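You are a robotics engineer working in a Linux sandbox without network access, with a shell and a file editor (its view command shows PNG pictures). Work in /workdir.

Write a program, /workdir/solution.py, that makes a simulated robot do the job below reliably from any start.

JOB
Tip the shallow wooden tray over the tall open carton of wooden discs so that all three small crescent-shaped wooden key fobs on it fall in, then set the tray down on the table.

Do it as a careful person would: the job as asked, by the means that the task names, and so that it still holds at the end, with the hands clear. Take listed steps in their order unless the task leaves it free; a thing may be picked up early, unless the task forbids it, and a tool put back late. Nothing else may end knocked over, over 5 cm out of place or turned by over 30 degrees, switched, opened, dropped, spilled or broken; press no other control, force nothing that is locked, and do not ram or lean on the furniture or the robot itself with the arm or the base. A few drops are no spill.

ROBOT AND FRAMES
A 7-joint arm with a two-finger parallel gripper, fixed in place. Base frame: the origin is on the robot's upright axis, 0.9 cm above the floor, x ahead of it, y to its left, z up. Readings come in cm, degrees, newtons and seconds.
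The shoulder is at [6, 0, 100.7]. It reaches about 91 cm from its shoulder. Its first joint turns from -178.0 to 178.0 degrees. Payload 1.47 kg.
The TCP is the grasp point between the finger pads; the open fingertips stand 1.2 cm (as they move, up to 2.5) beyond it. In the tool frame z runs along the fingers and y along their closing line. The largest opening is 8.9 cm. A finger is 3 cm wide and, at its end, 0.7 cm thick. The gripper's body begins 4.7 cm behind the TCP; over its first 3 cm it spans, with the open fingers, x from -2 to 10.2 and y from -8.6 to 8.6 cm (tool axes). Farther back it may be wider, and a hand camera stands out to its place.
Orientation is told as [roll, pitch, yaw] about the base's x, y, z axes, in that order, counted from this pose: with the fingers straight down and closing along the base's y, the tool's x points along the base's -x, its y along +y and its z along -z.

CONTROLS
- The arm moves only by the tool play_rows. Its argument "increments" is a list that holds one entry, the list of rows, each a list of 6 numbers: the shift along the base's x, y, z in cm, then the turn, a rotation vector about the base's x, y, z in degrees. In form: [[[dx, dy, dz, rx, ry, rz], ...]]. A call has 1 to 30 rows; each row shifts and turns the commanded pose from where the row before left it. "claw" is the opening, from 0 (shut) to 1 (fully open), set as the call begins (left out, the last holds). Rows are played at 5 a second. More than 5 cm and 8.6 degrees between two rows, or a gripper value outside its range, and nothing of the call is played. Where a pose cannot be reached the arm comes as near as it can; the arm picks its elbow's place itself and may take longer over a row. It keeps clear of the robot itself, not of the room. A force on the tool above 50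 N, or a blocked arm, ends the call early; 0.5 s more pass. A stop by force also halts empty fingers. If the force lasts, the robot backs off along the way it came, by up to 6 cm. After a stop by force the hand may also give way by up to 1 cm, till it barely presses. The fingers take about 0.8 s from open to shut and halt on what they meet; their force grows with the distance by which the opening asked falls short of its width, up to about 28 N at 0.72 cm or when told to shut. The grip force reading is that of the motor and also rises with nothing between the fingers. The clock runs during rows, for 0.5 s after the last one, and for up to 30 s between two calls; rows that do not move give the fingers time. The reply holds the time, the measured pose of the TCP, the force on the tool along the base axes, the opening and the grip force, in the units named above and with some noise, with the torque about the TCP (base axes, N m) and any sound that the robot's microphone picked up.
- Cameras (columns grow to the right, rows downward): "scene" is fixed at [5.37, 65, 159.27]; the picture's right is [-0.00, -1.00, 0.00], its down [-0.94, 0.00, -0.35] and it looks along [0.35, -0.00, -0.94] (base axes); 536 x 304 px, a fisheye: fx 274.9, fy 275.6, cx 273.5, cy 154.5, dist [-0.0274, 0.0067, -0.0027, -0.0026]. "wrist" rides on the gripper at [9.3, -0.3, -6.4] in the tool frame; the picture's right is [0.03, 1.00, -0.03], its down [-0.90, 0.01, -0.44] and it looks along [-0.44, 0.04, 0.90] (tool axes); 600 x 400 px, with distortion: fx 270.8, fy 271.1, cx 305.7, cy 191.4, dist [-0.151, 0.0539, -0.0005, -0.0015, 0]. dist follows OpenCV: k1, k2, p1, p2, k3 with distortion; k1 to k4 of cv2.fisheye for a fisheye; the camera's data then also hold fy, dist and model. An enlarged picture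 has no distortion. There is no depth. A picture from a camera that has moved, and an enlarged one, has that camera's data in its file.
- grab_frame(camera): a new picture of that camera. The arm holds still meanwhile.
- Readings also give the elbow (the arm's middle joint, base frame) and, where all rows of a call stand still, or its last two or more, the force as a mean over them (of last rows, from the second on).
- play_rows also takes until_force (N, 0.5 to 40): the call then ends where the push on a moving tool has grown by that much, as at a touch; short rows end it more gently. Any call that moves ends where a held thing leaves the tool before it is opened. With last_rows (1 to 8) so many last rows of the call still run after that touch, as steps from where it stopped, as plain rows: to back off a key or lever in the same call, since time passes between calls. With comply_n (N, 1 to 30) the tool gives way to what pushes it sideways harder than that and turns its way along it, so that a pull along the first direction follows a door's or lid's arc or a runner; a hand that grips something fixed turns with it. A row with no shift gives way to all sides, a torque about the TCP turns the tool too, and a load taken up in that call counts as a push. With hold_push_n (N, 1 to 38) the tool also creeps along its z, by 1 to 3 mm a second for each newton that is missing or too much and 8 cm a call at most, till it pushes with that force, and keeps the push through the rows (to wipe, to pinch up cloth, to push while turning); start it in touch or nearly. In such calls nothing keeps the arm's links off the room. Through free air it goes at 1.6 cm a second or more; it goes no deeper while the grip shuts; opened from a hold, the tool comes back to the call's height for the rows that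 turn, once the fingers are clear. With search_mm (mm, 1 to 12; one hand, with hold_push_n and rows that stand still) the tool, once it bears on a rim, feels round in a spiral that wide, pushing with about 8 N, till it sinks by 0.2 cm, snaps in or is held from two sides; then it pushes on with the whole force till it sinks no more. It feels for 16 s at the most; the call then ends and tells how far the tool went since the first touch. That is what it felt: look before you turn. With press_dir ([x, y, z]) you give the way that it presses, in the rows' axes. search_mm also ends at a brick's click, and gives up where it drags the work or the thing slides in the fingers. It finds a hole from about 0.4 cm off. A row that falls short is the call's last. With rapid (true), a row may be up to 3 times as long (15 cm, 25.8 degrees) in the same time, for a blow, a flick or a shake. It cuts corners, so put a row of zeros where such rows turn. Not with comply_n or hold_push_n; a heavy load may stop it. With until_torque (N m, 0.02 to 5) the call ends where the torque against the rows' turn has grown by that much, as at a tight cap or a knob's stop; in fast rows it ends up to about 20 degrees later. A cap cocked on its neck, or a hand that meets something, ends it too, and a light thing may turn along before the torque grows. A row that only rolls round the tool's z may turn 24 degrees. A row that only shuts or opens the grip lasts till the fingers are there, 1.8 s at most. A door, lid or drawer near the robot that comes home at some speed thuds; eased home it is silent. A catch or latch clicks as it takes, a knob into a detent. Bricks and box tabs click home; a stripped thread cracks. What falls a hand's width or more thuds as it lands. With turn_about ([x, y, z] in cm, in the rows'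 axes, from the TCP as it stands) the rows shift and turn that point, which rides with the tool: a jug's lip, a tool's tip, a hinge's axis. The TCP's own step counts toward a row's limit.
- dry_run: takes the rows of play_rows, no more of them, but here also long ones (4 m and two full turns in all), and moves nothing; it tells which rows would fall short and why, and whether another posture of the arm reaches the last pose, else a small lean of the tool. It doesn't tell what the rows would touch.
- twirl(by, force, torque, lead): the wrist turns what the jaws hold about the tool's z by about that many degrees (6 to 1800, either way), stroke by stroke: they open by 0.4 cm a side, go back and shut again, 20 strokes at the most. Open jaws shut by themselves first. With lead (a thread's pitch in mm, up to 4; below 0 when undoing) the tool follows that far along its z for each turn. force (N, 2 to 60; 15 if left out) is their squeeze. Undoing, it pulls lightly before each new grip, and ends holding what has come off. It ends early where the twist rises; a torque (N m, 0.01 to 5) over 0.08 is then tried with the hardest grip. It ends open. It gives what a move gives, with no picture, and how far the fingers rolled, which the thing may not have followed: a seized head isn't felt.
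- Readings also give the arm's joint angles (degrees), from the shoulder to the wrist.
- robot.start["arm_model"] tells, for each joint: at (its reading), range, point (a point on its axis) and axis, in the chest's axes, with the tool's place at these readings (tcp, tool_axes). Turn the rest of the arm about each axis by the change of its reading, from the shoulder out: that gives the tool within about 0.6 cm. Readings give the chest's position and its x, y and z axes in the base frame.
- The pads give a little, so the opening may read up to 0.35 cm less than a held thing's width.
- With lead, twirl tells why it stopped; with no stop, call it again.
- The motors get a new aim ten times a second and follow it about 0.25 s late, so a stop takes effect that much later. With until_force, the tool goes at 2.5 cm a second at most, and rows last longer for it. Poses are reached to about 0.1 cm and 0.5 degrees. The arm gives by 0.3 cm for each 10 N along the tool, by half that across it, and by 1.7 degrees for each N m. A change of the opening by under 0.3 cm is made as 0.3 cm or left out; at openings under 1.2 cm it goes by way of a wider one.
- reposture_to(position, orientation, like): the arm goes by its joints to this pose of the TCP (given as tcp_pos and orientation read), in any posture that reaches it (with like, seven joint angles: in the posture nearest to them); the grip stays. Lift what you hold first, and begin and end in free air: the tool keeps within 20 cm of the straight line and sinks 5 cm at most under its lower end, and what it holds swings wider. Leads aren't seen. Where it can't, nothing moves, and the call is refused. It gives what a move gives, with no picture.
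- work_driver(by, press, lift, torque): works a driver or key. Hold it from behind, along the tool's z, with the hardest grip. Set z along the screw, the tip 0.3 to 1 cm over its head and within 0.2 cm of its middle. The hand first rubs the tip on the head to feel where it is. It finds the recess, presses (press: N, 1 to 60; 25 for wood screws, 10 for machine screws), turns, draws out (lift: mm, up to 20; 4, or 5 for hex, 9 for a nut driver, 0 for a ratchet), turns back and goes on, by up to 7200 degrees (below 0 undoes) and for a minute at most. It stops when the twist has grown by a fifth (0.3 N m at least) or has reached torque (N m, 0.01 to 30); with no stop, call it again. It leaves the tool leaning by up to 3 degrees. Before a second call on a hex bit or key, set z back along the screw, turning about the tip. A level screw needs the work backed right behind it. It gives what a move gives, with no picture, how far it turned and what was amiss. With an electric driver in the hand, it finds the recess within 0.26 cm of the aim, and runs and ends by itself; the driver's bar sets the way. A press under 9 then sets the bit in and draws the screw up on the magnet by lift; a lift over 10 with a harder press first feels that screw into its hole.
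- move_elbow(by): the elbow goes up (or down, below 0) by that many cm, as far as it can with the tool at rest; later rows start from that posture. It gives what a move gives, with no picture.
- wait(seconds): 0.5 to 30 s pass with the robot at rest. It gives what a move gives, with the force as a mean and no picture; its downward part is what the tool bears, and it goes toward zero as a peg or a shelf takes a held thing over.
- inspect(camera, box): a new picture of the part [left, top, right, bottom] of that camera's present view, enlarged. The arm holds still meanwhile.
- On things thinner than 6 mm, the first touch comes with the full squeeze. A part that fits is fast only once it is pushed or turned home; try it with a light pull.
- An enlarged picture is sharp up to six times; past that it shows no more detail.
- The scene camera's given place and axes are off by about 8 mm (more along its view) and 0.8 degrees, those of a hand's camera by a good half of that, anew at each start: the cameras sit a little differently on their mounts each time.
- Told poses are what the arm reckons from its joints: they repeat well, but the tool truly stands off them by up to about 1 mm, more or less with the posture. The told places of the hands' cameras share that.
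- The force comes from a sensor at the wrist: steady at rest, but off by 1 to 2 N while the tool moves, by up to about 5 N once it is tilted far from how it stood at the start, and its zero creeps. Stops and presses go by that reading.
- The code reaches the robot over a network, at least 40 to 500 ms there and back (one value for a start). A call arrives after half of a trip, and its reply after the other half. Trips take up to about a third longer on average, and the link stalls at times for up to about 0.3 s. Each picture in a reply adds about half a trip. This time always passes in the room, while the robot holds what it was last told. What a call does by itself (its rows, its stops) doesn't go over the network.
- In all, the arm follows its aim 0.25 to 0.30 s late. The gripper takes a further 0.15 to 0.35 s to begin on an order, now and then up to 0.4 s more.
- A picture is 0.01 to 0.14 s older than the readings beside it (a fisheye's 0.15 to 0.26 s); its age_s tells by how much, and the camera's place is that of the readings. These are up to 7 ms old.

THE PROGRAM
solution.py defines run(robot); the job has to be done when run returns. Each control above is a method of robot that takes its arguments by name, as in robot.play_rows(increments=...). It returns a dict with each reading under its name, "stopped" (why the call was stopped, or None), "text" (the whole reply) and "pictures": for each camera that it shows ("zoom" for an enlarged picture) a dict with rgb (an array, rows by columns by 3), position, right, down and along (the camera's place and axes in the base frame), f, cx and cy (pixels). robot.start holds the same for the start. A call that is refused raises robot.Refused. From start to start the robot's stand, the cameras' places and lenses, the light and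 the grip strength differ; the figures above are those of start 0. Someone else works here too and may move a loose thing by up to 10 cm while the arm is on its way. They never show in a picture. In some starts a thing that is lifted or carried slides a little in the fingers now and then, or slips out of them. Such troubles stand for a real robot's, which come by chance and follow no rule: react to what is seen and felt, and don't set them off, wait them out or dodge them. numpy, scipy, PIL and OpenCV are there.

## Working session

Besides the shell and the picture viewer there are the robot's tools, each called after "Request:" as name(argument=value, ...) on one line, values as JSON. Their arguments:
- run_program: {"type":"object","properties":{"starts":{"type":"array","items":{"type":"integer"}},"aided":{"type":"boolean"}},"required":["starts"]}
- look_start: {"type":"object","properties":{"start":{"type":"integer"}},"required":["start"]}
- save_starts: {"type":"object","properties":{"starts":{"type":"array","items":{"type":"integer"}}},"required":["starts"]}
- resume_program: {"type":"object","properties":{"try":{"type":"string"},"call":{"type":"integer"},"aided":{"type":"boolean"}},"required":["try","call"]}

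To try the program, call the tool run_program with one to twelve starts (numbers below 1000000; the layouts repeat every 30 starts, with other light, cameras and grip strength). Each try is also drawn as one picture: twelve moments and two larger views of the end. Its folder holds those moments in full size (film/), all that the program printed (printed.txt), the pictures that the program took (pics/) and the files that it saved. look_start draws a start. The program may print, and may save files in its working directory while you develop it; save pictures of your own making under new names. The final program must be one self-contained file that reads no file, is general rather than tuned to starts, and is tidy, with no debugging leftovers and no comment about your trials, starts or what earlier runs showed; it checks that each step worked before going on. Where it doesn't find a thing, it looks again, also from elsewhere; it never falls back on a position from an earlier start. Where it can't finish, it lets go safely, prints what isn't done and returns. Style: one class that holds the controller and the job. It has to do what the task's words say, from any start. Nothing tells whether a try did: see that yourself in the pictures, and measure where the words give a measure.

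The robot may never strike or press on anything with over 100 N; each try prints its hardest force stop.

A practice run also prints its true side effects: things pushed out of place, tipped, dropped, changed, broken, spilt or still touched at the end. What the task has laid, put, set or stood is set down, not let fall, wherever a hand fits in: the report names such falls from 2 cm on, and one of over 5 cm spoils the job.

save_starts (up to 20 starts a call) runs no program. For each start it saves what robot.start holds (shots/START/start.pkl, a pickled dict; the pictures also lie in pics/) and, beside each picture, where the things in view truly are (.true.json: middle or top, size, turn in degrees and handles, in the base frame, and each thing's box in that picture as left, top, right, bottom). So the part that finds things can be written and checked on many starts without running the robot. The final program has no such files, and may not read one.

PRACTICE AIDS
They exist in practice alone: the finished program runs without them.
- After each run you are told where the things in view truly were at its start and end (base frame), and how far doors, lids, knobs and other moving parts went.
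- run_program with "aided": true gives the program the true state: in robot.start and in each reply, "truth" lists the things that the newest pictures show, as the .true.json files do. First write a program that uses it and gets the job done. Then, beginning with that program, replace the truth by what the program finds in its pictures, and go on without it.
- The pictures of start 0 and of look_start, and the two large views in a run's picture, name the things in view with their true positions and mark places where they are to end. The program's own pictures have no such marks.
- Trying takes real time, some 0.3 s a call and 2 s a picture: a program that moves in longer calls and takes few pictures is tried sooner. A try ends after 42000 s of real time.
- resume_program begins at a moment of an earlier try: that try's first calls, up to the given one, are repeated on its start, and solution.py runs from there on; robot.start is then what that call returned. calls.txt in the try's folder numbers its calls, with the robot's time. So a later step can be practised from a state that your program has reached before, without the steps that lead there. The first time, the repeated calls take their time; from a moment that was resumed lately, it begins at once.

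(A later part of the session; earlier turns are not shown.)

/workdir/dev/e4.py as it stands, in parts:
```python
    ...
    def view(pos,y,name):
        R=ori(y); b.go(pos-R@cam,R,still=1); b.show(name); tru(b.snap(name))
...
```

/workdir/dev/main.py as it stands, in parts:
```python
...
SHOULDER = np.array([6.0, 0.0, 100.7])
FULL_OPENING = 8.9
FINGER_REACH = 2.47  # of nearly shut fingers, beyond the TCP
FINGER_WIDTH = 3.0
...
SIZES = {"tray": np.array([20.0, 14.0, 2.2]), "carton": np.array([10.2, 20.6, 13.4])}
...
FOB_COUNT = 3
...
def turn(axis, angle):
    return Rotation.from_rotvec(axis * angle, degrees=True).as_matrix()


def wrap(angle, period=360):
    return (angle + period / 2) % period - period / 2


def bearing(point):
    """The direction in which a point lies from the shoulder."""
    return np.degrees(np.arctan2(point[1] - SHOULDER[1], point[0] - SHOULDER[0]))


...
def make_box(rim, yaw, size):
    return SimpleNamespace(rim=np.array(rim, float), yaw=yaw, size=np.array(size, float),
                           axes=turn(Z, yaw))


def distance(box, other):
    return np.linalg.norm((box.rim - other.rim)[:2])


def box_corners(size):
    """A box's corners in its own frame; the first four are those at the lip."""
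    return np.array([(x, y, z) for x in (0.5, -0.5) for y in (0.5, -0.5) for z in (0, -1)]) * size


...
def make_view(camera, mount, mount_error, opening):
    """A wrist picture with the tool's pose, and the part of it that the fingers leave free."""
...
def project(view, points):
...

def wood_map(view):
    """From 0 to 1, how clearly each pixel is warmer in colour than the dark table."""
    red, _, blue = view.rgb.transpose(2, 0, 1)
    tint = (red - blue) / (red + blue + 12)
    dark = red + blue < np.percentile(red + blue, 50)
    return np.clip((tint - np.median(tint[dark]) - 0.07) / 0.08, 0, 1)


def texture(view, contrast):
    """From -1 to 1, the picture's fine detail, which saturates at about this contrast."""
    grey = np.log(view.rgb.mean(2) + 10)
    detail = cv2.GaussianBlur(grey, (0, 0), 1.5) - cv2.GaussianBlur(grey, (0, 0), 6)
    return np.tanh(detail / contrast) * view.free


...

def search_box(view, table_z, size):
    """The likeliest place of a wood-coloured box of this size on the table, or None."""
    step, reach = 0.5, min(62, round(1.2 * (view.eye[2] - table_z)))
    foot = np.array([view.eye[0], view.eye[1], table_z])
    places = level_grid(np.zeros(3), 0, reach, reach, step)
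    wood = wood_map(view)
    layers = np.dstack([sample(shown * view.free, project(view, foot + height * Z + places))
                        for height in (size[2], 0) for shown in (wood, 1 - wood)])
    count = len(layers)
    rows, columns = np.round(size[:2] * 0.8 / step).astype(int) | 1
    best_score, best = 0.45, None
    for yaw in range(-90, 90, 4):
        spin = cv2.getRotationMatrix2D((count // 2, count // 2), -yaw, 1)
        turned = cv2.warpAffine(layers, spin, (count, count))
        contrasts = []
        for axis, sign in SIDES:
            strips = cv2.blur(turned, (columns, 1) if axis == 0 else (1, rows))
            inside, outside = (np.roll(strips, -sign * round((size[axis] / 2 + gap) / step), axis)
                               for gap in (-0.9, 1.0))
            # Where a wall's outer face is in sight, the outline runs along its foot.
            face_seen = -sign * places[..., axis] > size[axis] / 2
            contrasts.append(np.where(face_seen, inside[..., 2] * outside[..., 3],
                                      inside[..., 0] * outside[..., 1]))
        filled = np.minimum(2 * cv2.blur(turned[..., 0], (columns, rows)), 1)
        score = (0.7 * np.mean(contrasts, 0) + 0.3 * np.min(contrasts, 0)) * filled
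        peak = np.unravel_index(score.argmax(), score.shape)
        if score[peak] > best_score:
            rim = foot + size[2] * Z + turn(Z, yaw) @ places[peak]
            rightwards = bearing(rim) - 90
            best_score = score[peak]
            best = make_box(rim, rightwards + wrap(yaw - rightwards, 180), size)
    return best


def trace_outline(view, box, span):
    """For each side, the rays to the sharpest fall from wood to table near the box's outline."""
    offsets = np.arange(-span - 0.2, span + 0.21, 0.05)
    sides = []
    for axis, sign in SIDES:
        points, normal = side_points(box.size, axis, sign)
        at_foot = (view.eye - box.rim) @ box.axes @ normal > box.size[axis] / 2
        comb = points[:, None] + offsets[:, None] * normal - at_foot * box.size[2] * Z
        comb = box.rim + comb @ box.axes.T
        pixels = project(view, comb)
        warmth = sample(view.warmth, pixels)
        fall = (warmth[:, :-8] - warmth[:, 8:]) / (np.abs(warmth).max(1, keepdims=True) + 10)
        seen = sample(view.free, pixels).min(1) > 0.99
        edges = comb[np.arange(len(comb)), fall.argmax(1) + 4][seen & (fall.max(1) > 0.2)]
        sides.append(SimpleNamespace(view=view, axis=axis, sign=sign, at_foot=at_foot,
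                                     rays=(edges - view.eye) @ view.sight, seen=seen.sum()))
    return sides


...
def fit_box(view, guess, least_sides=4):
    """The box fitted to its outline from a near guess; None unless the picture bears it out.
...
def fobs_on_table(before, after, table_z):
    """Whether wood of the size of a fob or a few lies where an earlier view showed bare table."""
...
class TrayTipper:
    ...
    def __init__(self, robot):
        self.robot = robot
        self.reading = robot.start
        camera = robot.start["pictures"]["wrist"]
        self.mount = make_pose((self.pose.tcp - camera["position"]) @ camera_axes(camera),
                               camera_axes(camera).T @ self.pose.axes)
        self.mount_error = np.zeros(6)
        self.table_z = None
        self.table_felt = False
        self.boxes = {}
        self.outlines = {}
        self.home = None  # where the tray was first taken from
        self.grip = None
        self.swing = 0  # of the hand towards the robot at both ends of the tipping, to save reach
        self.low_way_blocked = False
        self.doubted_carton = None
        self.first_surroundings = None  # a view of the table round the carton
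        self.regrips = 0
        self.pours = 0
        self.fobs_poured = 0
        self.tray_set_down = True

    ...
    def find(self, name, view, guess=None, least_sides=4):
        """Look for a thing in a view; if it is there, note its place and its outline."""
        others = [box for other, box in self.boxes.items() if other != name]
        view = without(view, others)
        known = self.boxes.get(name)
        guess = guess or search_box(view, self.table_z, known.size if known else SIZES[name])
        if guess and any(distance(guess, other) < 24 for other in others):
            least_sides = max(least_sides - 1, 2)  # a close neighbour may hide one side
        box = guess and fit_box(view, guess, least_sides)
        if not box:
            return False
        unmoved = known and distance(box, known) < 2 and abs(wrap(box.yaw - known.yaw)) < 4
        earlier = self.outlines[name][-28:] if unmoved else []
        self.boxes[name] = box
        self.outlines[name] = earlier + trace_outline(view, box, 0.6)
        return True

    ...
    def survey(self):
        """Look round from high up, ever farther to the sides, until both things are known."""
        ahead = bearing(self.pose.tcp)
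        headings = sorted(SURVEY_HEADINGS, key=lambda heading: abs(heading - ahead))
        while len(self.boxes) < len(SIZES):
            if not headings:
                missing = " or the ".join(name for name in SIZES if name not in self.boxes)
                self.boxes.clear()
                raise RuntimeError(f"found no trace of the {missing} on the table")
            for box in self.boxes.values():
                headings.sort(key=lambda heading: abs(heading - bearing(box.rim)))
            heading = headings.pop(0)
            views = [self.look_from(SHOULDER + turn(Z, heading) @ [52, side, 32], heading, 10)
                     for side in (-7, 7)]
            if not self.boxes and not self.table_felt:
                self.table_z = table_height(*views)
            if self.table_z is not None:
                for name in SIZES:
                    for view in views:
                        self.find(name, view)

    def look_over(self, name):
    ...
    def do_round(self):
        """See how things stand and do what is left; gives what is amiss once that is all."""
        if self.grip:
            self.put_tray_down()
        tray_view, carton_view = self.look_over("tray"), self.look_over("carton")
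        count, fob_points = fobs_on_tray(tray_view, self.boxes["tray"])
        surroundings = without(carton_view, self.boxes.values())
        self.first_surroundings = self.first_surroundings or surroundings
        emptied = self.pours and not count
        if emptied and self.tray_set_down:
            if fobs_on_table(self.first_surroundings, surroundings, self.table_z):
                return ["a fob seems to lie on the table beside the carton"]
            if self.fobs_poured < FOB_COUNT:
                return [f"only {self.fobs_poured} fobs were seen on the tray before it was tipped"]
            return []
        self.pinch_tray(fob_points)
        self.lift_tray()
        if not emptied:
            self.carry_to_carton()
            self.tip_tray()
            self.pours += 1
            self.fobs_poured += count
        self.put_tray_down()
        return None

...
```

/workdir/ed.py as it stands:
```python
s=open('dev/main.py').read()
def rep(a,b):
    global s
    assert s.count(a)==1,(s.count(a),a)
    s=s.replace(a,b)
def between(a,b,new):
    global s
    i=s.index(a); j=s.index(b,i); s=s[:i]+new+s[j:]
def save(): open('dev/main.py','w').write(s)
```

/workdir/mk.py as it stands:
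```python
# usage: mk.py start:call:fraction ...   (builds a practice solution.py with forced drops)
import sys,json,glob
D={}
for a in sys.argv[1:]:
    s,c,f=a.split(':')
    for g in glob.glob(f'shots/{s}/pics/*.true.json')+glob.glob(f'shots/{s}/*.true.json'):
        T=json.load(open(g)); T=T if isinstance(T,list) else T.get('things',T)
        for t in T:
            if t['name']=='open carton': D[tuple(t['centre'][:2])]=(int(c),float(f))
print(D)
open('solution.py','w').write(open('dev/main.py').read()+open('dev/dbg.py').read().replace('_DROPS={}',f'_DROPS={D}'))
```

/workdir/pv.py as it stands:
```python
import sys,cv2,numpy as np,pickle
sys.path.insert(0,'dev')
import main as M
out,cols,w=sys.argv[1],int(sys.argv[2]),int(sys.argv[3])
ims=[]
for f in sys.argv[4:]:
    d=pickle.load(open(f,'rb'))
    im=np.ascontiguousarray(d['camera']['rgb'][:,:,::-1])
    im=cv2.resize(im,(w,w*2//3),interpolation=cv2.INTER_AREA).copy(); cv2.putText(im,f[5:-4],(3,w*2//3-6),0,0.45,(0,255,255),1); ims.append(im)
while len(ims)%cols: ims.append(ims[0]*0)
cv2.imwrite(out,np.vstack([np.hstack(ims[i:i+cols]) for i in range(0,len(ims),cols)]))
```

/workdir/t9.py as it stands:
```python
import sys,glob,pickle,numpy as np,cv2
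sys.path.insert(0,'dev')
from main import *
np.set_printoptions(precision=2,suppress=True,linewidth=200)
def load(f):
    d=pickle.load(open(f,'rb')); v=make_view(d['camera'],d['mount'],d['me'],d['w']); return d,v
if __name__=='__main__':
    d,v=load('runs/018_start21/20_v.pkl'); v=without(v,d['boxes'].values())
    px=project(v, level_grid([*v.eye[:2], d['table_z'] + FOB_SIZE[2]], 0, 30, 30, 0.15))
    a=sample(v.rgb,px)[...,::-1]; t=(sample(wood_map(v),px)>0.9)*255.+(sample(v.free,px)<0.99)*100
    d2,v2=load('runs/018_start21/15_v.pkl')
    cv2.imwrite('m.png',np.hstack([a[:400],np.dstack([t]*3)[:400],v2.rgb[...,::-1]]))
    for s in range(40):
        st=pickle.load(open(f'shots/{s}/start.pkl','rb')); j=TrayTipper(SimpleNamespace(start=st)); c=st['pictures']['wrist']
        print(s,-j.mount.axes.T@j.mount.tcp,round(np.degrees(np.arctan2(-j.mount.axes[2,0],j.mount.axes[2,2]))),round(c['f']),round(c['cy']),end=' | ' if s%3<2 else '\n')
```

View /workdir/m.png

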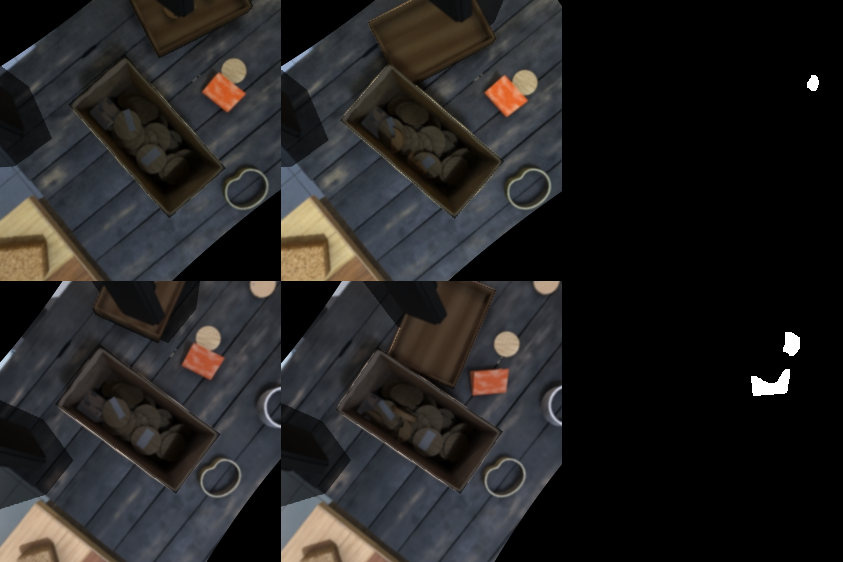

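```bash
cd /workdir && cat > e7.py <<'EOF'
from ed import *
rep('''        self.first_surroundings = self.first_surroundings or surroundings
''','''        if count >= FOB_COUNT or not self.clean_surroundings:
            self.clean_surroundings = surroundings
''')
rep('fobs_on_table(self.first_surroundings,','fobs_on_table(self.clean_surroundings,')
rep('self.first_surroundings = None  # a view of the table round the carton','self.clean_surroundings = None  # a view round the carton, with the fobs still on the tray')
save()
EOF
python3 e7.py; awk 'length>100' dev/main.py; python3 mk.py; grep " NO$" runs/034_*/log.txt | cut -c10- | tr '\n' ';'
```

```text
{}
start80/log.txt:  8.3 find 2 tray NO;start80/log.txt:  8.3 find 2 tray NO;start80/log.txt: 13.0 find 4 tray NO;start80/log.txt: 13.0 find 4 tray NO;start80/log.txt: 19.2 find 6 tray NO;start80/log.txt: 19.2 find 6 carton NO;start80/log.txt: 19.2 find 6 carton NO;start80/log.txt:145.3 find 30 tray NO;start80/log.txt:151.7 find 32 tray NO;start83/log.txt:  9.7 find 2 tray NO;start83/log.txt:  9.7 find 2 tray NO;start83/log.txt: 16.2 find 4 tray NO;start83/log.txt:245.8 find 40 tray NO;
```

Request:
run_program(starts=[92,93,94,95,96,97,98,99,100,101,102,103], aided=true)

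```text
start 92: the program ran to its end; ended at 96 s after 65 calls; force stops 0; side effects: none; picture: runs/035_start92/film.png
truly, at the start (base frame, cm): wooden drying tray middle [35.2, 46.3, 78.5], turned -43.0 degrees; open carton middle [62.5, 37.5, 84.1], turned -49.0 degrees; wooden key fob middle [35.3, 46.2, 78.3], turned 47.0 degrees; wooden key fob middle [32.4, 49.0, 78.3], turned 47.0 degrees; wooden key fob middle [38.2, 43.5, 78.3], turned 47.0 degrees
truly, at the end (base frame, cm): wooden drying tray middle [35.2, 46.3, 78.5], turned -44.0 degrees; open carton middle [62.5, 37.5, 84.1], turned -49.0 degrees; wooden key fob middle [59.1, 31.0, 84.4], turned 54.0 degrees; wooden key fob middle [61.7, 31.8, 84.6], turned 41.0 degrees; wooden key fob middle [66.1, 35.7, 85.1], turned 41.0 degrees
Done: the fobs are tipped into the carton and the tray is on the table.

start 93: the program ran to its end; ended at 114 s after 57 calls; force stops 0; side effects: none; picture: runs/035_start93/film.png
truly, at the start (base frame, cm): wooden drying tray middle [19.8, 56.1, 78.9], turned -36.0 degrees; open carton middle [50.9, 49.7, 84.5], turned -42.0 degrees; wooden key fob middle [19.8, 56.0, 78.7], turned 54.0 degrees; wooden key fob middle [16.6, 58.4, 78.7], turned 54.0 degrees; wooden key fob middle [23.1, 53.7, 78.7], turned 54.0 degrees
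truly, at the end (base frame, cm): wooden drying tray middle [19.7, 56.2, 78.9], turned -36.0 degrees; open carton middle [50.9, 49.7, 84.5], turned -42.0 degrees; wooden key fob middle [50.0, 43.2, 84.8], turned 49.0 degrees; wooden key fob middle [53.3, 47.2, 85.5], turned 79.0 degrees
Done: the fobs are tipped into the carton and the tray is on the table.

start 94: the program ran to its end; ended at 88 s after 62 calls; force stops 0; side effects: none; picture: runs/035_start94/film.png
truly, at the start (base frame, cm): wooden drying tray middle [17.8, 56.3, 78.6], turned -60.0 degrees; open carton middle [50.2, 50.9, 84.3], turned -38.0 degrees; wooden key fob middle [17.9, 56.2, 78.4], turned 30.0 degrees; wooden key fob middle [15.9, 59.7, 78.4], turned 30.0 degrees; wooden key fob middle [19.9, 52.7, 78.4], turned 30.0 degrees
truly, at the end (base frame, cm): wooden drying tray middle [17.8, 56.3, 78.6], turned -60.0 degrees; open carton middle [50.2, 50.9, 84.3], turned -38.0 degrees; wooden key fob middle [52.1, 47.3, 85.1], turned 52.0 degrees; wooden key fob middle [49.5, 44.0, 84.5], turned 52.0 degrees; wooden key fob middle [51.0, 50.0, 86.1], turned 88.0 degrees
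Done: the fobs are tipped into the carton and the tray is on the table.

start 95: the program ran to its end; ended at 105 s after 63 calls; force stops 0; side effects: none; picture: runs/035_start95/film.png
truly, at the start (base frame, cm): wooden drying tray middle [22.2, 53.4, 77.8], turned -36.0 degrees; open carton middle [49.1, 47.7, 83.4], turned -42.0 degrees; wooden key fob middle [22.3, 53.3, 77.6], turned 54.0 degrees; wooden key fob middle [19.0, 55.7, 77.6], turned 54.0 degrees; wooden key fob middle [25.5, 51.0, 77.6], turned 54.0 degrees
truly, at the end (base frame, cm): wooden drying tray middle [22.3, 53.4, 77.8], turned -36.0 degrees; open carton middle [49.1, 47.7, 83.4], turned -42.0 degrees; wooden key fob middle [48.2, 42.0, 84.4], turned -7.0 degrees; wooden key fob middle [46.5, 41.0, 83.7], turned -34.0 degrees; wooden key fob middle [50.0, 45.9, 85.1], turned 64.0 degrees
Done: the fobs are tipped into the carton and the tray is on the table.

start 96: the program ran to its end; ended at 105 s after 65 calls; force stops 0; side effects: none; picture: runs/035_start96/film.png
truly, at the start (base frame, cm): wooden drying tray middle [27.8, 48.2, 78.3], turned -38.0 degrees; open carton middle [56.2, 40.3, 84.0], turned -48.0 degrees; wooden key fob middle [27.9, 48.2, 78.1], turned 52.0 degrees; wooden key fob middle [24.7, 50.7, 78.1], turned 52.0 degrees; wooden key fob middle [31.0, 45.7, 78.1], turned 52.0 degrees
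truly, at the end (base frame, cm): wooden drying tray middle [27.7, 48.5, 78.3], turned -38.0 degrees; open carton middle [56.2, 40.3, 84.0], turned -48.0 degrees
Done: the fobs are tipped into the carton and the tray is on the table.

start 97: the program ran to its end; ended at 98 s after 62 calls; force stops 0; side effects: none; picture: runs/035_start97/film.png
truly, at the start (base frame, cm): wooden drying tray middle [12.9, 51.9, 78.8], turned -22.0 degrees; open carton middle [44.7, 47.0, 84.4], turned -37.0 degrees; wooden key fob middle [13.0, 51.9, 78.6], turned 68.0 degrees; wooden key fob middle [9.3, 53.4, 78.6], turned 68.0 degrees; wooden key fob middle [16.7, 50.4, 78.6], turned 68.0 degrees
truly, at the end (base frame, cm): wooden drying tray middle [13.0, 52.2, 78.8], turned -22.0 degrees; open carton middle [44.7, 47.0, 84.4], turned -37.0 degrees; wooden key fob middle [45.6, 43.8, 85.8], turned -21.0 degrees; wooden key fob middle [44.0, 41.6, 85.2], turned -29.0 degrees; wooden key fob middle [45.1, 46.4, 86.4], turned 61.0 degrees
Done: the fobs are tipped into the carton and the tray is on the table.

start 98: the program ran to its end; ended at 110 s after 68 calls; force stops 0; side effects: none; picture: runs/035_start98/film.png
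truly, at the start (base frame, cm): wooden drying tray middle [19.8, 52.4, 78.5], turned -48.0 degrees; open carton middle [50.9, 46.2, 84.1], turned -42.0 degrees; wooden key fob middle [19.9, 52.3, 78.3], turned 42.0 degrees; wooden key fob middle [17.2, 55.3, 78.3], turned 42.0 degrees; wooden key fob middle [22.6, 49.4, 78.3], turned 42.0 degrees
truly, at the end (base frame, cm): wooden drying tray middle [21.1, 51.1, 78.5], turned -48.0 degrees; open carton middle [50.9, 46.2, 84.1], turned -42.0 degrees; wooden key fob middle [49.4, 39.1, 84.4], turned -100.0 degrees; wooden key fob middle [51.1, 45.2, 86.8], turned 50.0 degrees
Done: the fobs are tipped into the carton and the tray is on the table.

start 99: the program ran to its end; ended at 90 s after 58 calls; force stops 0; side effects: none; picture: runs/035_start99/film.png
truly, at the start (base frame, cm): wooden drying tray middle [21.2, 54.4, 78.4], turned -47.0 degrees; open carton middle [50.8, 49.9, 84.0], turned -36.0 degrees; wooden key fob middle [21.2, 54.3, 78.2], turned 43.0 degrees; wooden key fob middle [18.5, 57.2, 78.2], turned 43.0 degrees; wooden key fob middle [24.0, 51.4, 78.2], turned 43.0 degrees; white tape strip middle [48.9, 46.5, 85.4], turned 30.0 degrees; narrow-taped wooden blank middle [49.7, 46.3, 85.0], turned -36.0 degrees; wooden blank middle [51.0, 46.1, 84.4], turned 2.0 degrees; wooden blank middle [51.0, 47.2, 84.5], turned 35.0 degrees; wooden blank middle [46.5, 48.4, 82.7], turned 61.0 degrees; wooden blank middle [51.9, 48.1, 84.4], turned 99.0 degrees; wooden blank middle [50.7, 51.3, 84.8], turned 172.0 degrees; wooden blank middle [51.9, 49.4, 84.6], turned 39.0 degrees; shrink-wrapped fob pack middle [48.4, 42.0, 80.5], turned -36.0 degrees; wooden blank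 middle [50.7, 49.0, 83.3], turned 20.0 degrees; wooden blank middle [50.8, 45.4, 81.5], turned 172.0 degrees
truly, at the end (base frame, cm): wooden drying tray middle [21.2, 54.4, 78.4], turned -47.0 degrees; open carton middle [50.8, 49.9, 84.0], turned -36.0 degrees; wooden key fob middle [49.6, 45.1, 85.1], turned 42.0 degrees; wooden key fob middle [51.2, 44.1, 84.5], turned 54.0 degrees; wooden key fob middle [51.1, 47.3, 85.7], turned 12.0 degrees
Done: the fobs are tipped into the carton and the tray is on the table.

start 100: the program ran to its end; ended at 89 s after 62 calls; force stops 0; side effects: none; picture: runs/035_start100/film.png
truly, at the start (base frame, cm): wooden drying tray middle [22.1, 54.2, 78.2], turned -35.0 degrees; open carton middle [51.2, 50.7, 83.8], turned -40.0 degrees; wooden key fob middle [22.2, 54.1, 78.0], turned 55.0 degrees; wooden key fob middle [18.9, 56.4, 78.0], turned 55.0 degrees; wooden key fob middle [25.5, 51.9, 78.0], turned 55.0 degrees
truly, at the end (base frame, cm): wooden drying tray middle [22.0, 54.4, 78.2], turned -35.0 degrees; open carton middle [51.2, 50.7, 83.8], turned -40.0 degrees
Done: the fobs are tipped into the carton and the tray is on the table.

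start 101: the program ran to its end; ended at 255 s after 136 calls; force stops 0; side effects: none; picture: runs/035_start101/film.png
truly, at the start (base frame, cm): wooden drying tray middle [20.2, 51.4, 77.7], turned -64.0 degrees; open carton middle [50.6, 42.8, 83.3], turned -44.0 degrees; wooden key fob middle [20.2, 51.3, 77.5], turned 26.0 degrees; wooden key fob middle [18.5, 54.9, 77.5], turned 26.0 degrees; wooden key fob middle [21.9, 47.7, 77.5], turned 26.0 degrees
truly, at the end (base frame, cm): wooden drying tray middle [19.9, 51.4, 77.7], turned -64.0 degrees; open carton middle [50.6, 42.8, 83.3], turned -44.0 degrees; wooden key fob middle [49.9, 38.3, 84.3], turned -32.0 degrees; wooden key fob middle [51.3, 41.5, 85.7], turned 22.0 degrees
Trouble: the tray has slid in the fingers.
Trouble: the tray left the fingers.
Trouble: the tray has slid in the fingers.
Done: the fobs are tipped into the carton and the tray is on the table.

start 102: the program ran to its end; ended at 112 s after 76 calls; force stops 0; side effects: none; picture: runs/035_start102/film.png
truly, at the start (base frame, cm): wooden drying tray middle [24.9, 50.2, 78.6], turned -34.0 degrees; open carton middle [53.2, 43.0, 84.2], turned -46.0 degrees; wooden key fob middle [25.0, 50.2, 78.4], turned 56.0 degrees; wooden key fob middle [21.6, 52.4, 78.4], turned 56.0 degrees; wooden key fob middle [28.3, 48.0, 78.4], turned 56.0 degrees
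truly, at the end (base frame, cm): wooden drying tray middle [24.9, 50.3, 78.6], turned -34.0 degrees; open carton middle [53.2, 43.0, 84.2], turned -46.0 degrees; wooden key fob middle [52.8, 38.8, 85.3], turned 6.0 degrees; wooden key fob middle [51.8, 36.6, 84.5], turned 44.0 degrees; wooden key fob middle [54.3, 40.7, 85.9], turned 76.0 degrees
Trouble: the tray isn't where it was.
Done: the fobs are tipped into the carton and the tray is on the table.

start 103: the program ran to its end; ended at 143 s after 357 calls; force stops 0; side effects: none; picture: runs/035_start103/film.png
truly, at the start (base frame, cm): wooden drying tray middle [18.3, 49.6, 77.8], turned -33.0 degrees; open carton middle [48.1, 42.3, 83.4], turned -41.0 degrees; wooden key fob middle [18.4, 49.6, 77.6], turned 57.0 degrees; wooden key fob middle [15.1, 51.7, 77.6], turned 57.0 degrees; wooden key fob middle [21.8, 47.4, 77.6], turned 57.0 degrees
truly, at the end (base frame, cm): wooden drying tray middle [18.3, 49.6, 77.8], turned -33.0 degrees; open carton middle [48.1, 42.3, 83.4], turned -41.0 degrees; wooden key fob middle [18.4, 49.6, 77.6], turned 57.0 degrees; wooden key fob middle [15.1, 51.7, 77.6], turned 57.0 degrees; wooden key fob middle [21.8, 47.4, 77.6], turned 57.0 degrees
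Trouble: found no hold with which the arm can tip the tray over the carton.
Trouble: found no hold with which the arm can tip the tray over the carton.
Trouble: found no hold with which the arm can tip the tray over the carton.
Trouble: found no hold with which the arm can tip the tray over the carton.
Trouble: found no hold with which the arm can tip the tray over the carton.
Trouble: found no hold with which the arm can tip the tray over the carton.
Not done: the fobs aren't tipped in.
```

```bash
cd /workdir && cut -c1-60 runs/035_start103/pics/000_scene.json; echo; cut -c1-215 runs/035_start103/log.txt | uniq -c -w 60 | cut -c5- | head -32
```

```text
{"position": [5.17, 50.47, 143.36], "right": [0.9382, -0.346

  1   0.0   mv 21 [48.44, 26.53, 121.79] [-0.2, 41.3, -140.0] 8.89 0.1 J [19, -23, 8, 116, 16, 47, -19]   [18.3, 49.6, 77.8]
  1   4.9   mv 5 [39.46, 37.25, 121.65] [0.1, 40.9, -139.9] 8.89 0.1 J [19, -25, 24, 116, 9, 46, 1]   [18.3, 49.6, 77.8]
  1   6.8 elbow [0.8, -3.89, 129.79] [42.4, -22.6, 6.4, 115.9, -4.9, 46.3, 11.2] None clock: 8.0 | tcp_pos: [39.45, 37.21, 121.68] | orientation: [0.1, 40.9, -139.9] | ft_force: [0.2, 0.1, 0.0] | moment: [0.02, 0.07, 0.
  1   8.0 table 78.1
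  2   8.0 find 2 tray NO
  1   8.0 find 2 carton [-0.07 -0.06  0.95 -0.46]
  1   8.0 find 2 carton [-0.11  0.05  0.95 -0.46]
  1   8.0   mv 4 [36.87, 39.54, 121.7] [0.2, 41.3, -119.7] 8.89 0.1 J [52, -22, -2, 116, 8, 46, -14]   [18.3, 49.6, 77.8]
  1  10.6   mv 5 [24.75, 46.47, 121.63] [-0.2, 41.2, -120.3] 8.89 0.1 J [52, -24, 15, 116, 2, 46, 7]   [18.3, 49.6, 77.8]
  2  12.4 find 4 tray NO
  1  12.4 find 4 carton [-0.16  0.1   0.98 -0.45]
  1  12.4 find 4 carton [-37.17  58.21  -2.17  -5.32]
  1  12.4   mv 4 [21.51, 47.68, 121.76] [0.1, 41.2, -99.9] 8.89 0.0 J [62, -23, 6, 116, 14, 47, -18]   [18.3, 49.6, 77.8]
  1  14.9   mv 5 [7.65, 50.12, 121.73] [0.2, 41.2, -99.9] 8.89 0.1 J [63, -25, 21, 116, 6, 46, 3]   [18.3, 49.6, 77.8]
  1  16.8 elbow [4.4, -6.33, 129.7] [81.5, -22.7, 7.1, 116.0, -4.6, 45.8, 11.1] None clock: 17.9 | tcp_pos: [7.67, 50.12, 121.7] | orientation: [0.1, 41.2, -100.0] | ft_force: [0.2, 0.1, 0.2] | moment: [-0.03, 0.08, 0.0
  1  17.9 find 6 tray [-0.05  0.02  0.78  0.06]
  1  17.9 find 6 tray NO
  2  17.9 find 6 carton NO
  1  17.9   mv 7 [17.22, 45.45, 98.32] [0.0, 31.3, -103.5] 8.89 0.0 J [79, -19, -3, 146, -2, 21, 1]   [18.3, 49.6, 77.8]
  1  21.1 find 7 tray [0.06 0.12 0.57 0.01]
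  4  21.1 dry would fall short: row 1 (row 1: the arm is stretched; short by 16.1 cm and 3.0 degrees; no clear posture reaches the last pose fro
  1  21.1 find 8 carton NO
  1  21.1   mv 7 [21.47, 47.72, 121.75] [0.2, 41.1, -100.4] 8.89 0.0 J [82, -23, -9, 116, 2, 46, -9]   [18.3, 49.6, 77.8]
  1  24.0   mv 5 [7.64, 50.1, 121.68] [-0.2, 41.2, -99.8] 8.89 0.0 J [83, -23, 6, 116, -5, 46, 11]   [18.3, 49.6, 77.8]
  1  25.8 find 10 tray [-0.03  0.02  0.78  0.02]
  1  25.8 find 10 tray NO
  2  25.8 find 10 carton NO
  1  25.8   mv 8 [36.9, 39.51, 121.71] [0.1, 41.3, -120.1] 8.89 0.0 J [72, -24, -18, 116, -4, 46, -5]   [18.3, 49.6, 77.8]
  1  29.1   mv 5 [24.69, 46.51, 121.82] [0.2, 41.4, -120.0] 8.89 0.0 J [70, -22, 0, 116, -10, 46, 15]   [18.3, 49.6, 77.8]
  2  31.0 find 12 tray NO
  1  31.0 find 12 carton [-0.15  0.1   0.97 -0.43]
  1  31.0 find 12 carton [-37.23  58.3   -2.19  -5.51]
```

View /workdir/runs/035_start103/film.png

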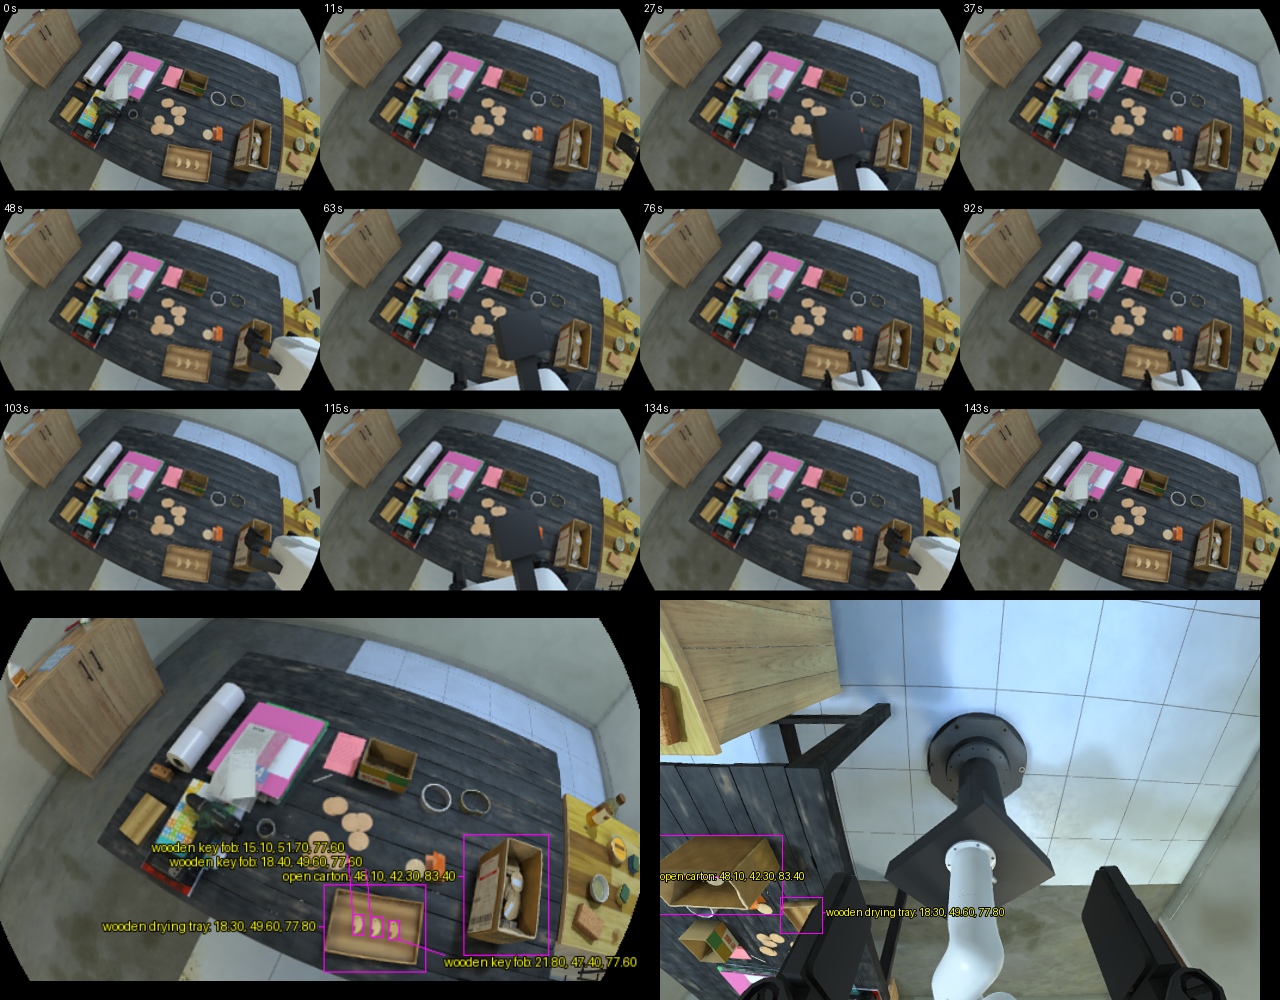

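```bash
cd /workdir && awk '$1+0>31 && $1+0<66' runs/035_start103/log.txt | cut -c1-150 | uniq -c -w 40 | cut -c5- | grep -v "tray NO" | tail -24; ls runs/035_start103/*.pkl | wc -l
```

```text
  2  41.6 find 17 carton NO
  1  41.6   mv 8 [36.84, 39.48, 121.72] [0.1, 41.2, -119.7] 8.89 0.1 J [74, -24, -20, 116, -5, 46, -4]   [18.3, 49.6, 77.8]
  1  44.9   mv 5 [24.73, 46.56, 121.64] [-0.3, 41.2, -120.1] 8.89 0.1 J [75, -22, -4, 116, -12, 46, 16]   [18.3, 49.6, 77.8]
  1  46.8 find 19 carton [-0.15  0.06  0.92 -0.43]
  1  46.8 find 19 carton [-37.17  58.35  -2.28  -5.  ]
  4  46.8 dry would fall short: row 1 (row 1: the arm is stretched; short by 19.1 cm and 10.0 degrees; no clear posture reaches the last pose fr
  1  46.8 find 20 carton NO
  1  46.8   mv 4 [21.49, 47.6, 121.81] [0.0, 41.1, -100.3] 8.89 0.0 J [84, -23, -12, 116, 1, 46, -8]   [18.3, 49.6, 77.8]
  1  50.0   mv 5 [7.64, 50.17, 121.65] [0.1, 41.1, -99.9] 8.89 0.0 J [85, -22, 4, 116, -6, 46, 12]   [18.3, 49.6, 77.8]
  1  51.9 find 22 tray [-0.    0.02  0.79  0.02]
  2  51.9 find 22 carton NO
  1  51.9   mv 8 [36.96, 39.46, 121.79] [-0.1, 41.4, -119.7] 8.89 0.0 J [76, -24, -21, 116, -5, 46, -4]   [18.3, 49.6, 77.8]
  1  55.2 elbow [2.5, -5.4, 129.79] [54.2, -22.6, -3.8, 116.0, 7.5, 45.9, -13.5] None clock: 56.5 | tcp_pos: [36.87, 39.43, 121.79] | orientation: [-0.1, 
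  1  56.5   mv 5 [24.82, 46.56, 121.71] [-0.1, 41.4, -120.1] 8.89 0.0 J [53, -23, 14, 116, 0, 45, 8]   [18.3, 49.6, 77.8]
  1  58.3 find 24 carton [-0.11  0.1   0.94 -0.47]
  1  58.3 find 24 carton [-37.2   58.32  -2.17  -5.2 ]
  4  58.3 dry would fall short: row 1 (row 1: the arm is stretched; short by 19.4 cm and 10.0 degrees; no clear posture reaches the last pose fr
  1  58.3 find 25 carton NO
  1  58.3   mv 4 [21.46, 47.69, 121.72] [0.4, 41.0, -99.7] 8.89 0.2 J [63, -22, 5, 116, 13, 47, -17]   [18.3, 49.6, 77.8]
  1  61.5   mv 5 [7.73, 49.99, 121.66] [-0.4, 41.0, -100.4] 8.89 0.0 J [63, -25, 22, 116, 7, 46, 3]   [18.3, 49.6, 77.8]
  1  63.3 elbow [4.5, -6.41, 129.71] [81.8, -22.9, 6.7, 116.3, -4.2, 45.9, 10.9] None clock: 64.5 | tcp_pos: [7.76, 49.95, 121.61] | orientation: [-0.5, 4
  1  64.5 find 27 tray [-0.02  0.02  0.8  -0.01]
  2  64.5 find 27 carton NO
  1  64.5   mv 8 [36.88, 39.48, 121.74] [0.1, 41.0, -120.2] 8.89 0.1 J [70, -24, -16, 116, -3, 46, -6]   [18.3, 49.6, 77.8]
59
```

```bash
cd /workdir && awk '$1+0>66 && $1+0<80' runs/035_start103/log.txt | cut -c1-130 | uniq -c -w 24 | cut -c5- | grep -v "tray NO" | head -14; python3 pv.py m.png 3 500 runs/035_start103/0[1-6]_v.pkl
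```

```text
  1  67.8   mv 5 [24.65, 46.57, 121.8] [0.1, 41.3, -119.8] 8.89 0.0 J [71, -22, -1, 116, -10, 46, 15]   [18.3, 49.6, 77.8]
  1  69.6 find 29 carton [-0.16  0.1   0.96 -0.46]
  1  69.6 find 29 carton [-37.22  58.33  -2.25  -5.08]
  4  69.6 dry would fall short: row 1 (row 1: the arm is stretched; short by 19.2 cm and 10.0 degrees; no clear posture reaches the la
  1  69.6 find 30 carton [-37.23  58.36  -2.27  -4.97]
  1  69.6 fobs 3 3145
 20  69.6 dry would fall short: row 6, 7, 8, 9, 10, 11, 12, 13, 14, 15 (row 6: the arm is stretched; short by 47.7 cm and 10.0 degrees
  1  69.6 TROUBLE found no hold with which the arm can tip the tray over the carton
  1  69.6   mv 7 [17.35, 45.44, 98.21] [0.1, 31.3, -103.8] 8.89 0.1 J [80, -19, -5, 146, -4, 21, 2]   [18.3, 49.6, 77.8]
  1  75.5 find 31 tray [0.07 0.1  0.55 0.03]
  4  75.5 dry would fall short: row 1 (row 1: the arm is stretched; short by 16.2 cm and 3.0 degrees; no clear posture reaches the las
  1  75.5 find 32 carton NO
  1  75.5   mv 7 [21.5, 47.71, 121.82] [-0.2, 41.1, -100.4] 8.89 0.1 J [83, -23, -11, 116, 2, 46, -9]   [18.3, 49.6, 77.8]
  1  78.4   mv 5 [7.61, 50.08, 121.63] [0.1, 41.6, -99.8] 8.89 0.0 J [84, -23, 5, 117, -6, 45, 12]   [18.3, 49.6, 77.8]
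```

View /workdir/m.png

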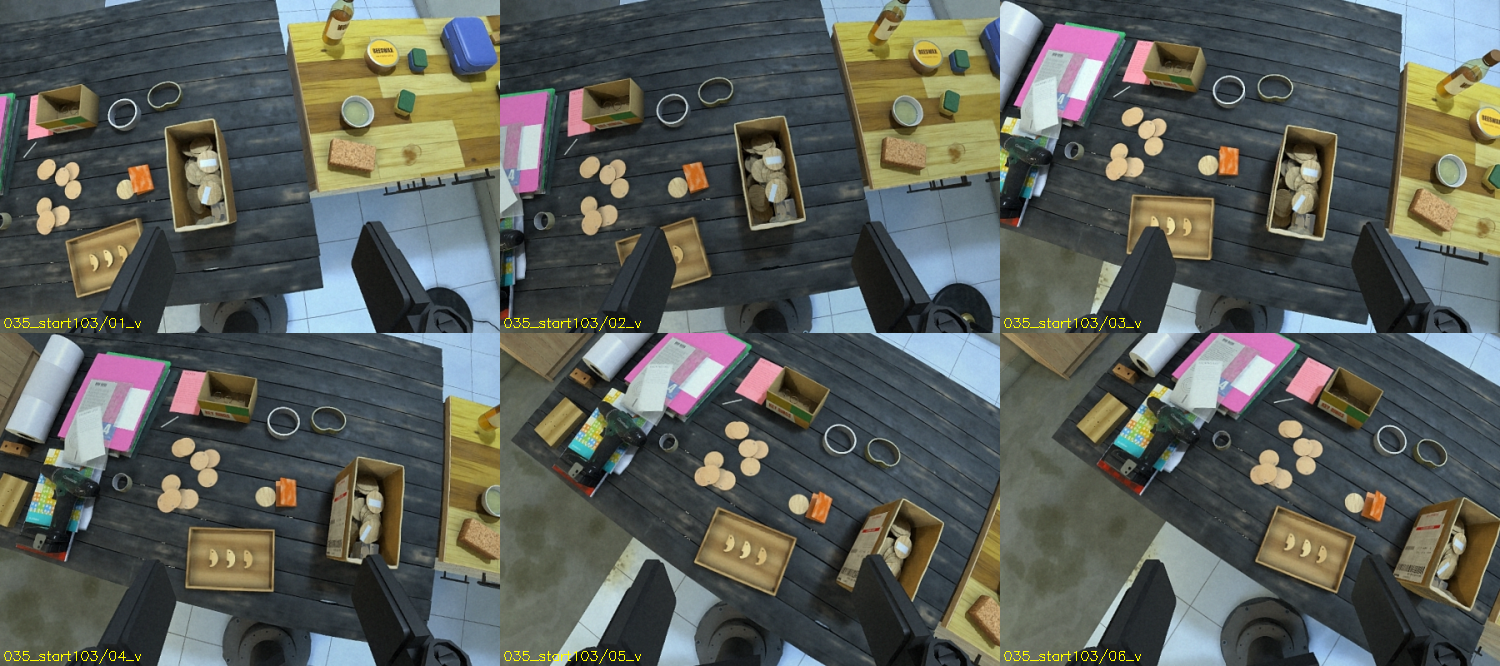

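```bash
cd /workdir && cp dev/main.py dev/main_v7.py && cat > e8.py <<'EOF'
from ed import *
between('def wood_map(view):','def texture(','''def wood_map(view):
    """From 0 to 1, how clearly each pixel is warmer in colour than the dark table, yet not pink."""
    red, green, blue = view.rgb.transpose(2, 0, 1)
    dark = red + blue < np.percentile(red + blue, 50)

    def exceeds_blue(colour, margin):
        tint = (colour - blue) / (colour + blue + 12)
        return np.clip((tint - np.median(tint[dark]) - margin) / 0.08, 0, 1)

    return exceeds_blue(red, 0.07) * exceeds_blue(green, -0.04)


''')
rep('''def search_box(view, table_z, size):
    """The likeliest place of a wood-coloured box of this size on the table, or None."""''','''def search_box(view, table_z, size):
    """The likely places within reach of a wood-coloured box of this size, the likeliest first."""''')
rep('''    best_score, best = 0.45, None
''','''    peaks = []
''')
between('''        peak = np.unravel_index(''','def trace_outline(','''        rims = foot + size[2] * Z + places @ turn(Z, yaw).T
        score *= np.linalg.norm((rims - SHOULDER)[..., :2], axis=-1) < ARM_REACH
        is_peak = (score > 0.45) & (score == cv2.dilate(score, np.ones((21, 21))))
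        for height, rim in zip(score[is_peak], rims[is_peak]):
            rightwards = bearing(rim) - 90
            peaks.append((height, make_box(rim, rightwards + wrap(yaw - rightwards, 180), size)))
    boxes = []
    for _, box in sorted(peaks, key=lambda peak: -peak[0]):
        if all(distance(box, other) > 5 for other in boxes):
            boxes.append(box)
    return boxes[:3]


''')
rep('''FULL_OPENING = 8.9
''','''ARM_REACH = 85
FULL_OPENING = 8.9
''')
between('''        guess = guess or search_box(''','''        unmoved = known and''','''        size = known.size if known else SIZES[name]
        for place in [guess] if guess else search_box(view, self.table_z, size):
            # A close neighbour may hide one side.
            hidden = any(distance(place, other) < 24 for other in others)
            box = fit_box(view, place, max(least_sides - hidden, 2))
            if box:
                break
        else:
            return False
''')
rep('''                        self.find(name, view)
''','''                        self.find(name, view, self.boxes.get(name))
''')
save()
EOF
python3 e8.py; cat > t15.py <<'EOF'
import sys,glob,pickle,numpy as np,importlib,time,cv2,os
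os.environ['OMP_NUM_THREADS']='1'
sys.path.insert(0,'dev'); cv2.setNumThreads(1)
from multiprocessing import Pool
M=importlib.import_module(sys.argv[1])
def one(f):
    d=pickle.load(open(f,'rb'))
    if d['w']<8 or not d['truth']: return []
    T={t['name']:t for t in d['truth']}
    T={k:T.get(n) for k,n in (('tray','wooden drying tray'),('carton','open carton'))}
    any_=T['tray'] or T['carton']
    if not any_: return []
    tz=d['table_z'] or any_['foot_top_z'][0]+0.5
    v=M.make_view(d['camera'],d['mount'],d['me'],d['w']); far=v.eye[2]-tz>50; out=[]
    for n in T:
        if not far and not (T[n] and np.linalg.norm(v.eye[:2]-T[n]['centre'][:2])<6): continue
        t0=time.process_time(); G=M.search_box(v,tz,M.SIZES[n]); G=G if isinstance(G,list) else [G] if G else []
        dt=time.process_time()-t0
        B=[M.fit_box(v,g) for g in G]; ok=[bool(T[n]) and np.linalg.norm(b.rim[:2]-T[n]['centre'][:2])<2.5 for b in B if b]
        out.append((f[5:-6],n,bool(far),ok,dt))
    return out
F=[f for r in sys.argv[2:] for f in sorted(glob.glob(r+'/*_v.pkl'))]
R=sum(Pool(4).map(one,F,chunksize=4),[])
pickle.dump(R,open(f'/tmp/{sys.argv[1]}.pkl','wb'))
for n in ('tray','carton'):
    for far in (True,False):
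        S=[r for r in R if r[1]==n and r[2]==far]
        print(n,'far' if far else 'near',len(S),'found',sum(bool(r[3] and r[3][0]) for r in S),'false',[r[0] for r in S if not all(r[3])][:12],'' if far else [r[0] for r in S if not r[3]][:8],round(np.mean([r[4] for r in S]),2))
EOF
nproc; time python3 t15.py main_v7 runs/02[0-3]_* runs/03[1235]_*; time python3 t15.py main runs/02[0-3]_* runs/03[1235]_*
```

```text
2
tray far 401 found 129 false []  0.23
tray near 210 found 210 false [] [] 0.07
carton far 401 found 195 false ['035_start103/04', '035_start103/12', '035_start103/13', '035_start103/19', '035_start103/24', '035_start103/29', '035_start103/30', '035_start103/36', '035_start103/37', '035_start103/43', '035_start103/44', '035_start103/50']  0.23
carton near 275 found 275 false [] [] 0.14
tray far 401 found 161 false ['020_start30/03', '020_start35/02', '020_start38/03', '021_start38/03', '022_start41/02', '022_start48/01', '022_start52/04', '023_start54/07', '023_start59/02', '031_start66/05', '032_start77/03', '035_start98/05']  0.37
tray near 210 found 210 false [] [] 0.13
carton far 401 found 199 false []  0.37
carton near 275 found 275 false [] [] 0.24
real	2m13.747s
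user	4m11.108s
sys	0m11.754s

real	3m35.429s
user	6m48.440s
sys	0m14.290s
```

```bash
cd /workdir && python3 - <<'EOF'
from t9 import *
R=pickle.load(open('/tmp/main.pkl','rb'))
F=[r for r in R if not all(r[3])]; print(len(F),[r[3] for r in F])
ims=[]
for r in F[:8]:
    d,v=load('runs/'+r[0]+'_v.pkl'); T={t['name']:t for t in d['truth']}
    tz=d['table_z'] or (T.get('open carton') or T['wooden drying tray'])['foot_top_z'][0]+0.5
    im=np.ascontiguousarray(d['camera']['rgb'][...,::-1])
    for g in search_box(v,tz,SIZES['tray']):
        b=fit_box(v,g)
        x=b or g
        cv2.polylines(im,[project(v,x.rim+box_corners(x.size)[[0,2,6,4]]@x.axes.T).astype(np.int32)],True,(0,255,0) if b else (0,0,255),2)
    ims.append(cv2.resize(im,(360,240),interpolation=cv2.INTER_AREA))
cv2.imwrite('m.png',np.vstack([np.hstack(ims[:4]),np.hstack(ims[4:8])]))
EOF
```

```text
12 [[np.False_], [np.False_], [np.False_], [np.False_], [np.False_], [np.False_], [np.False_], [np.False_], [np.False_], [np.False_], [np.False_], [np.False_]]
```

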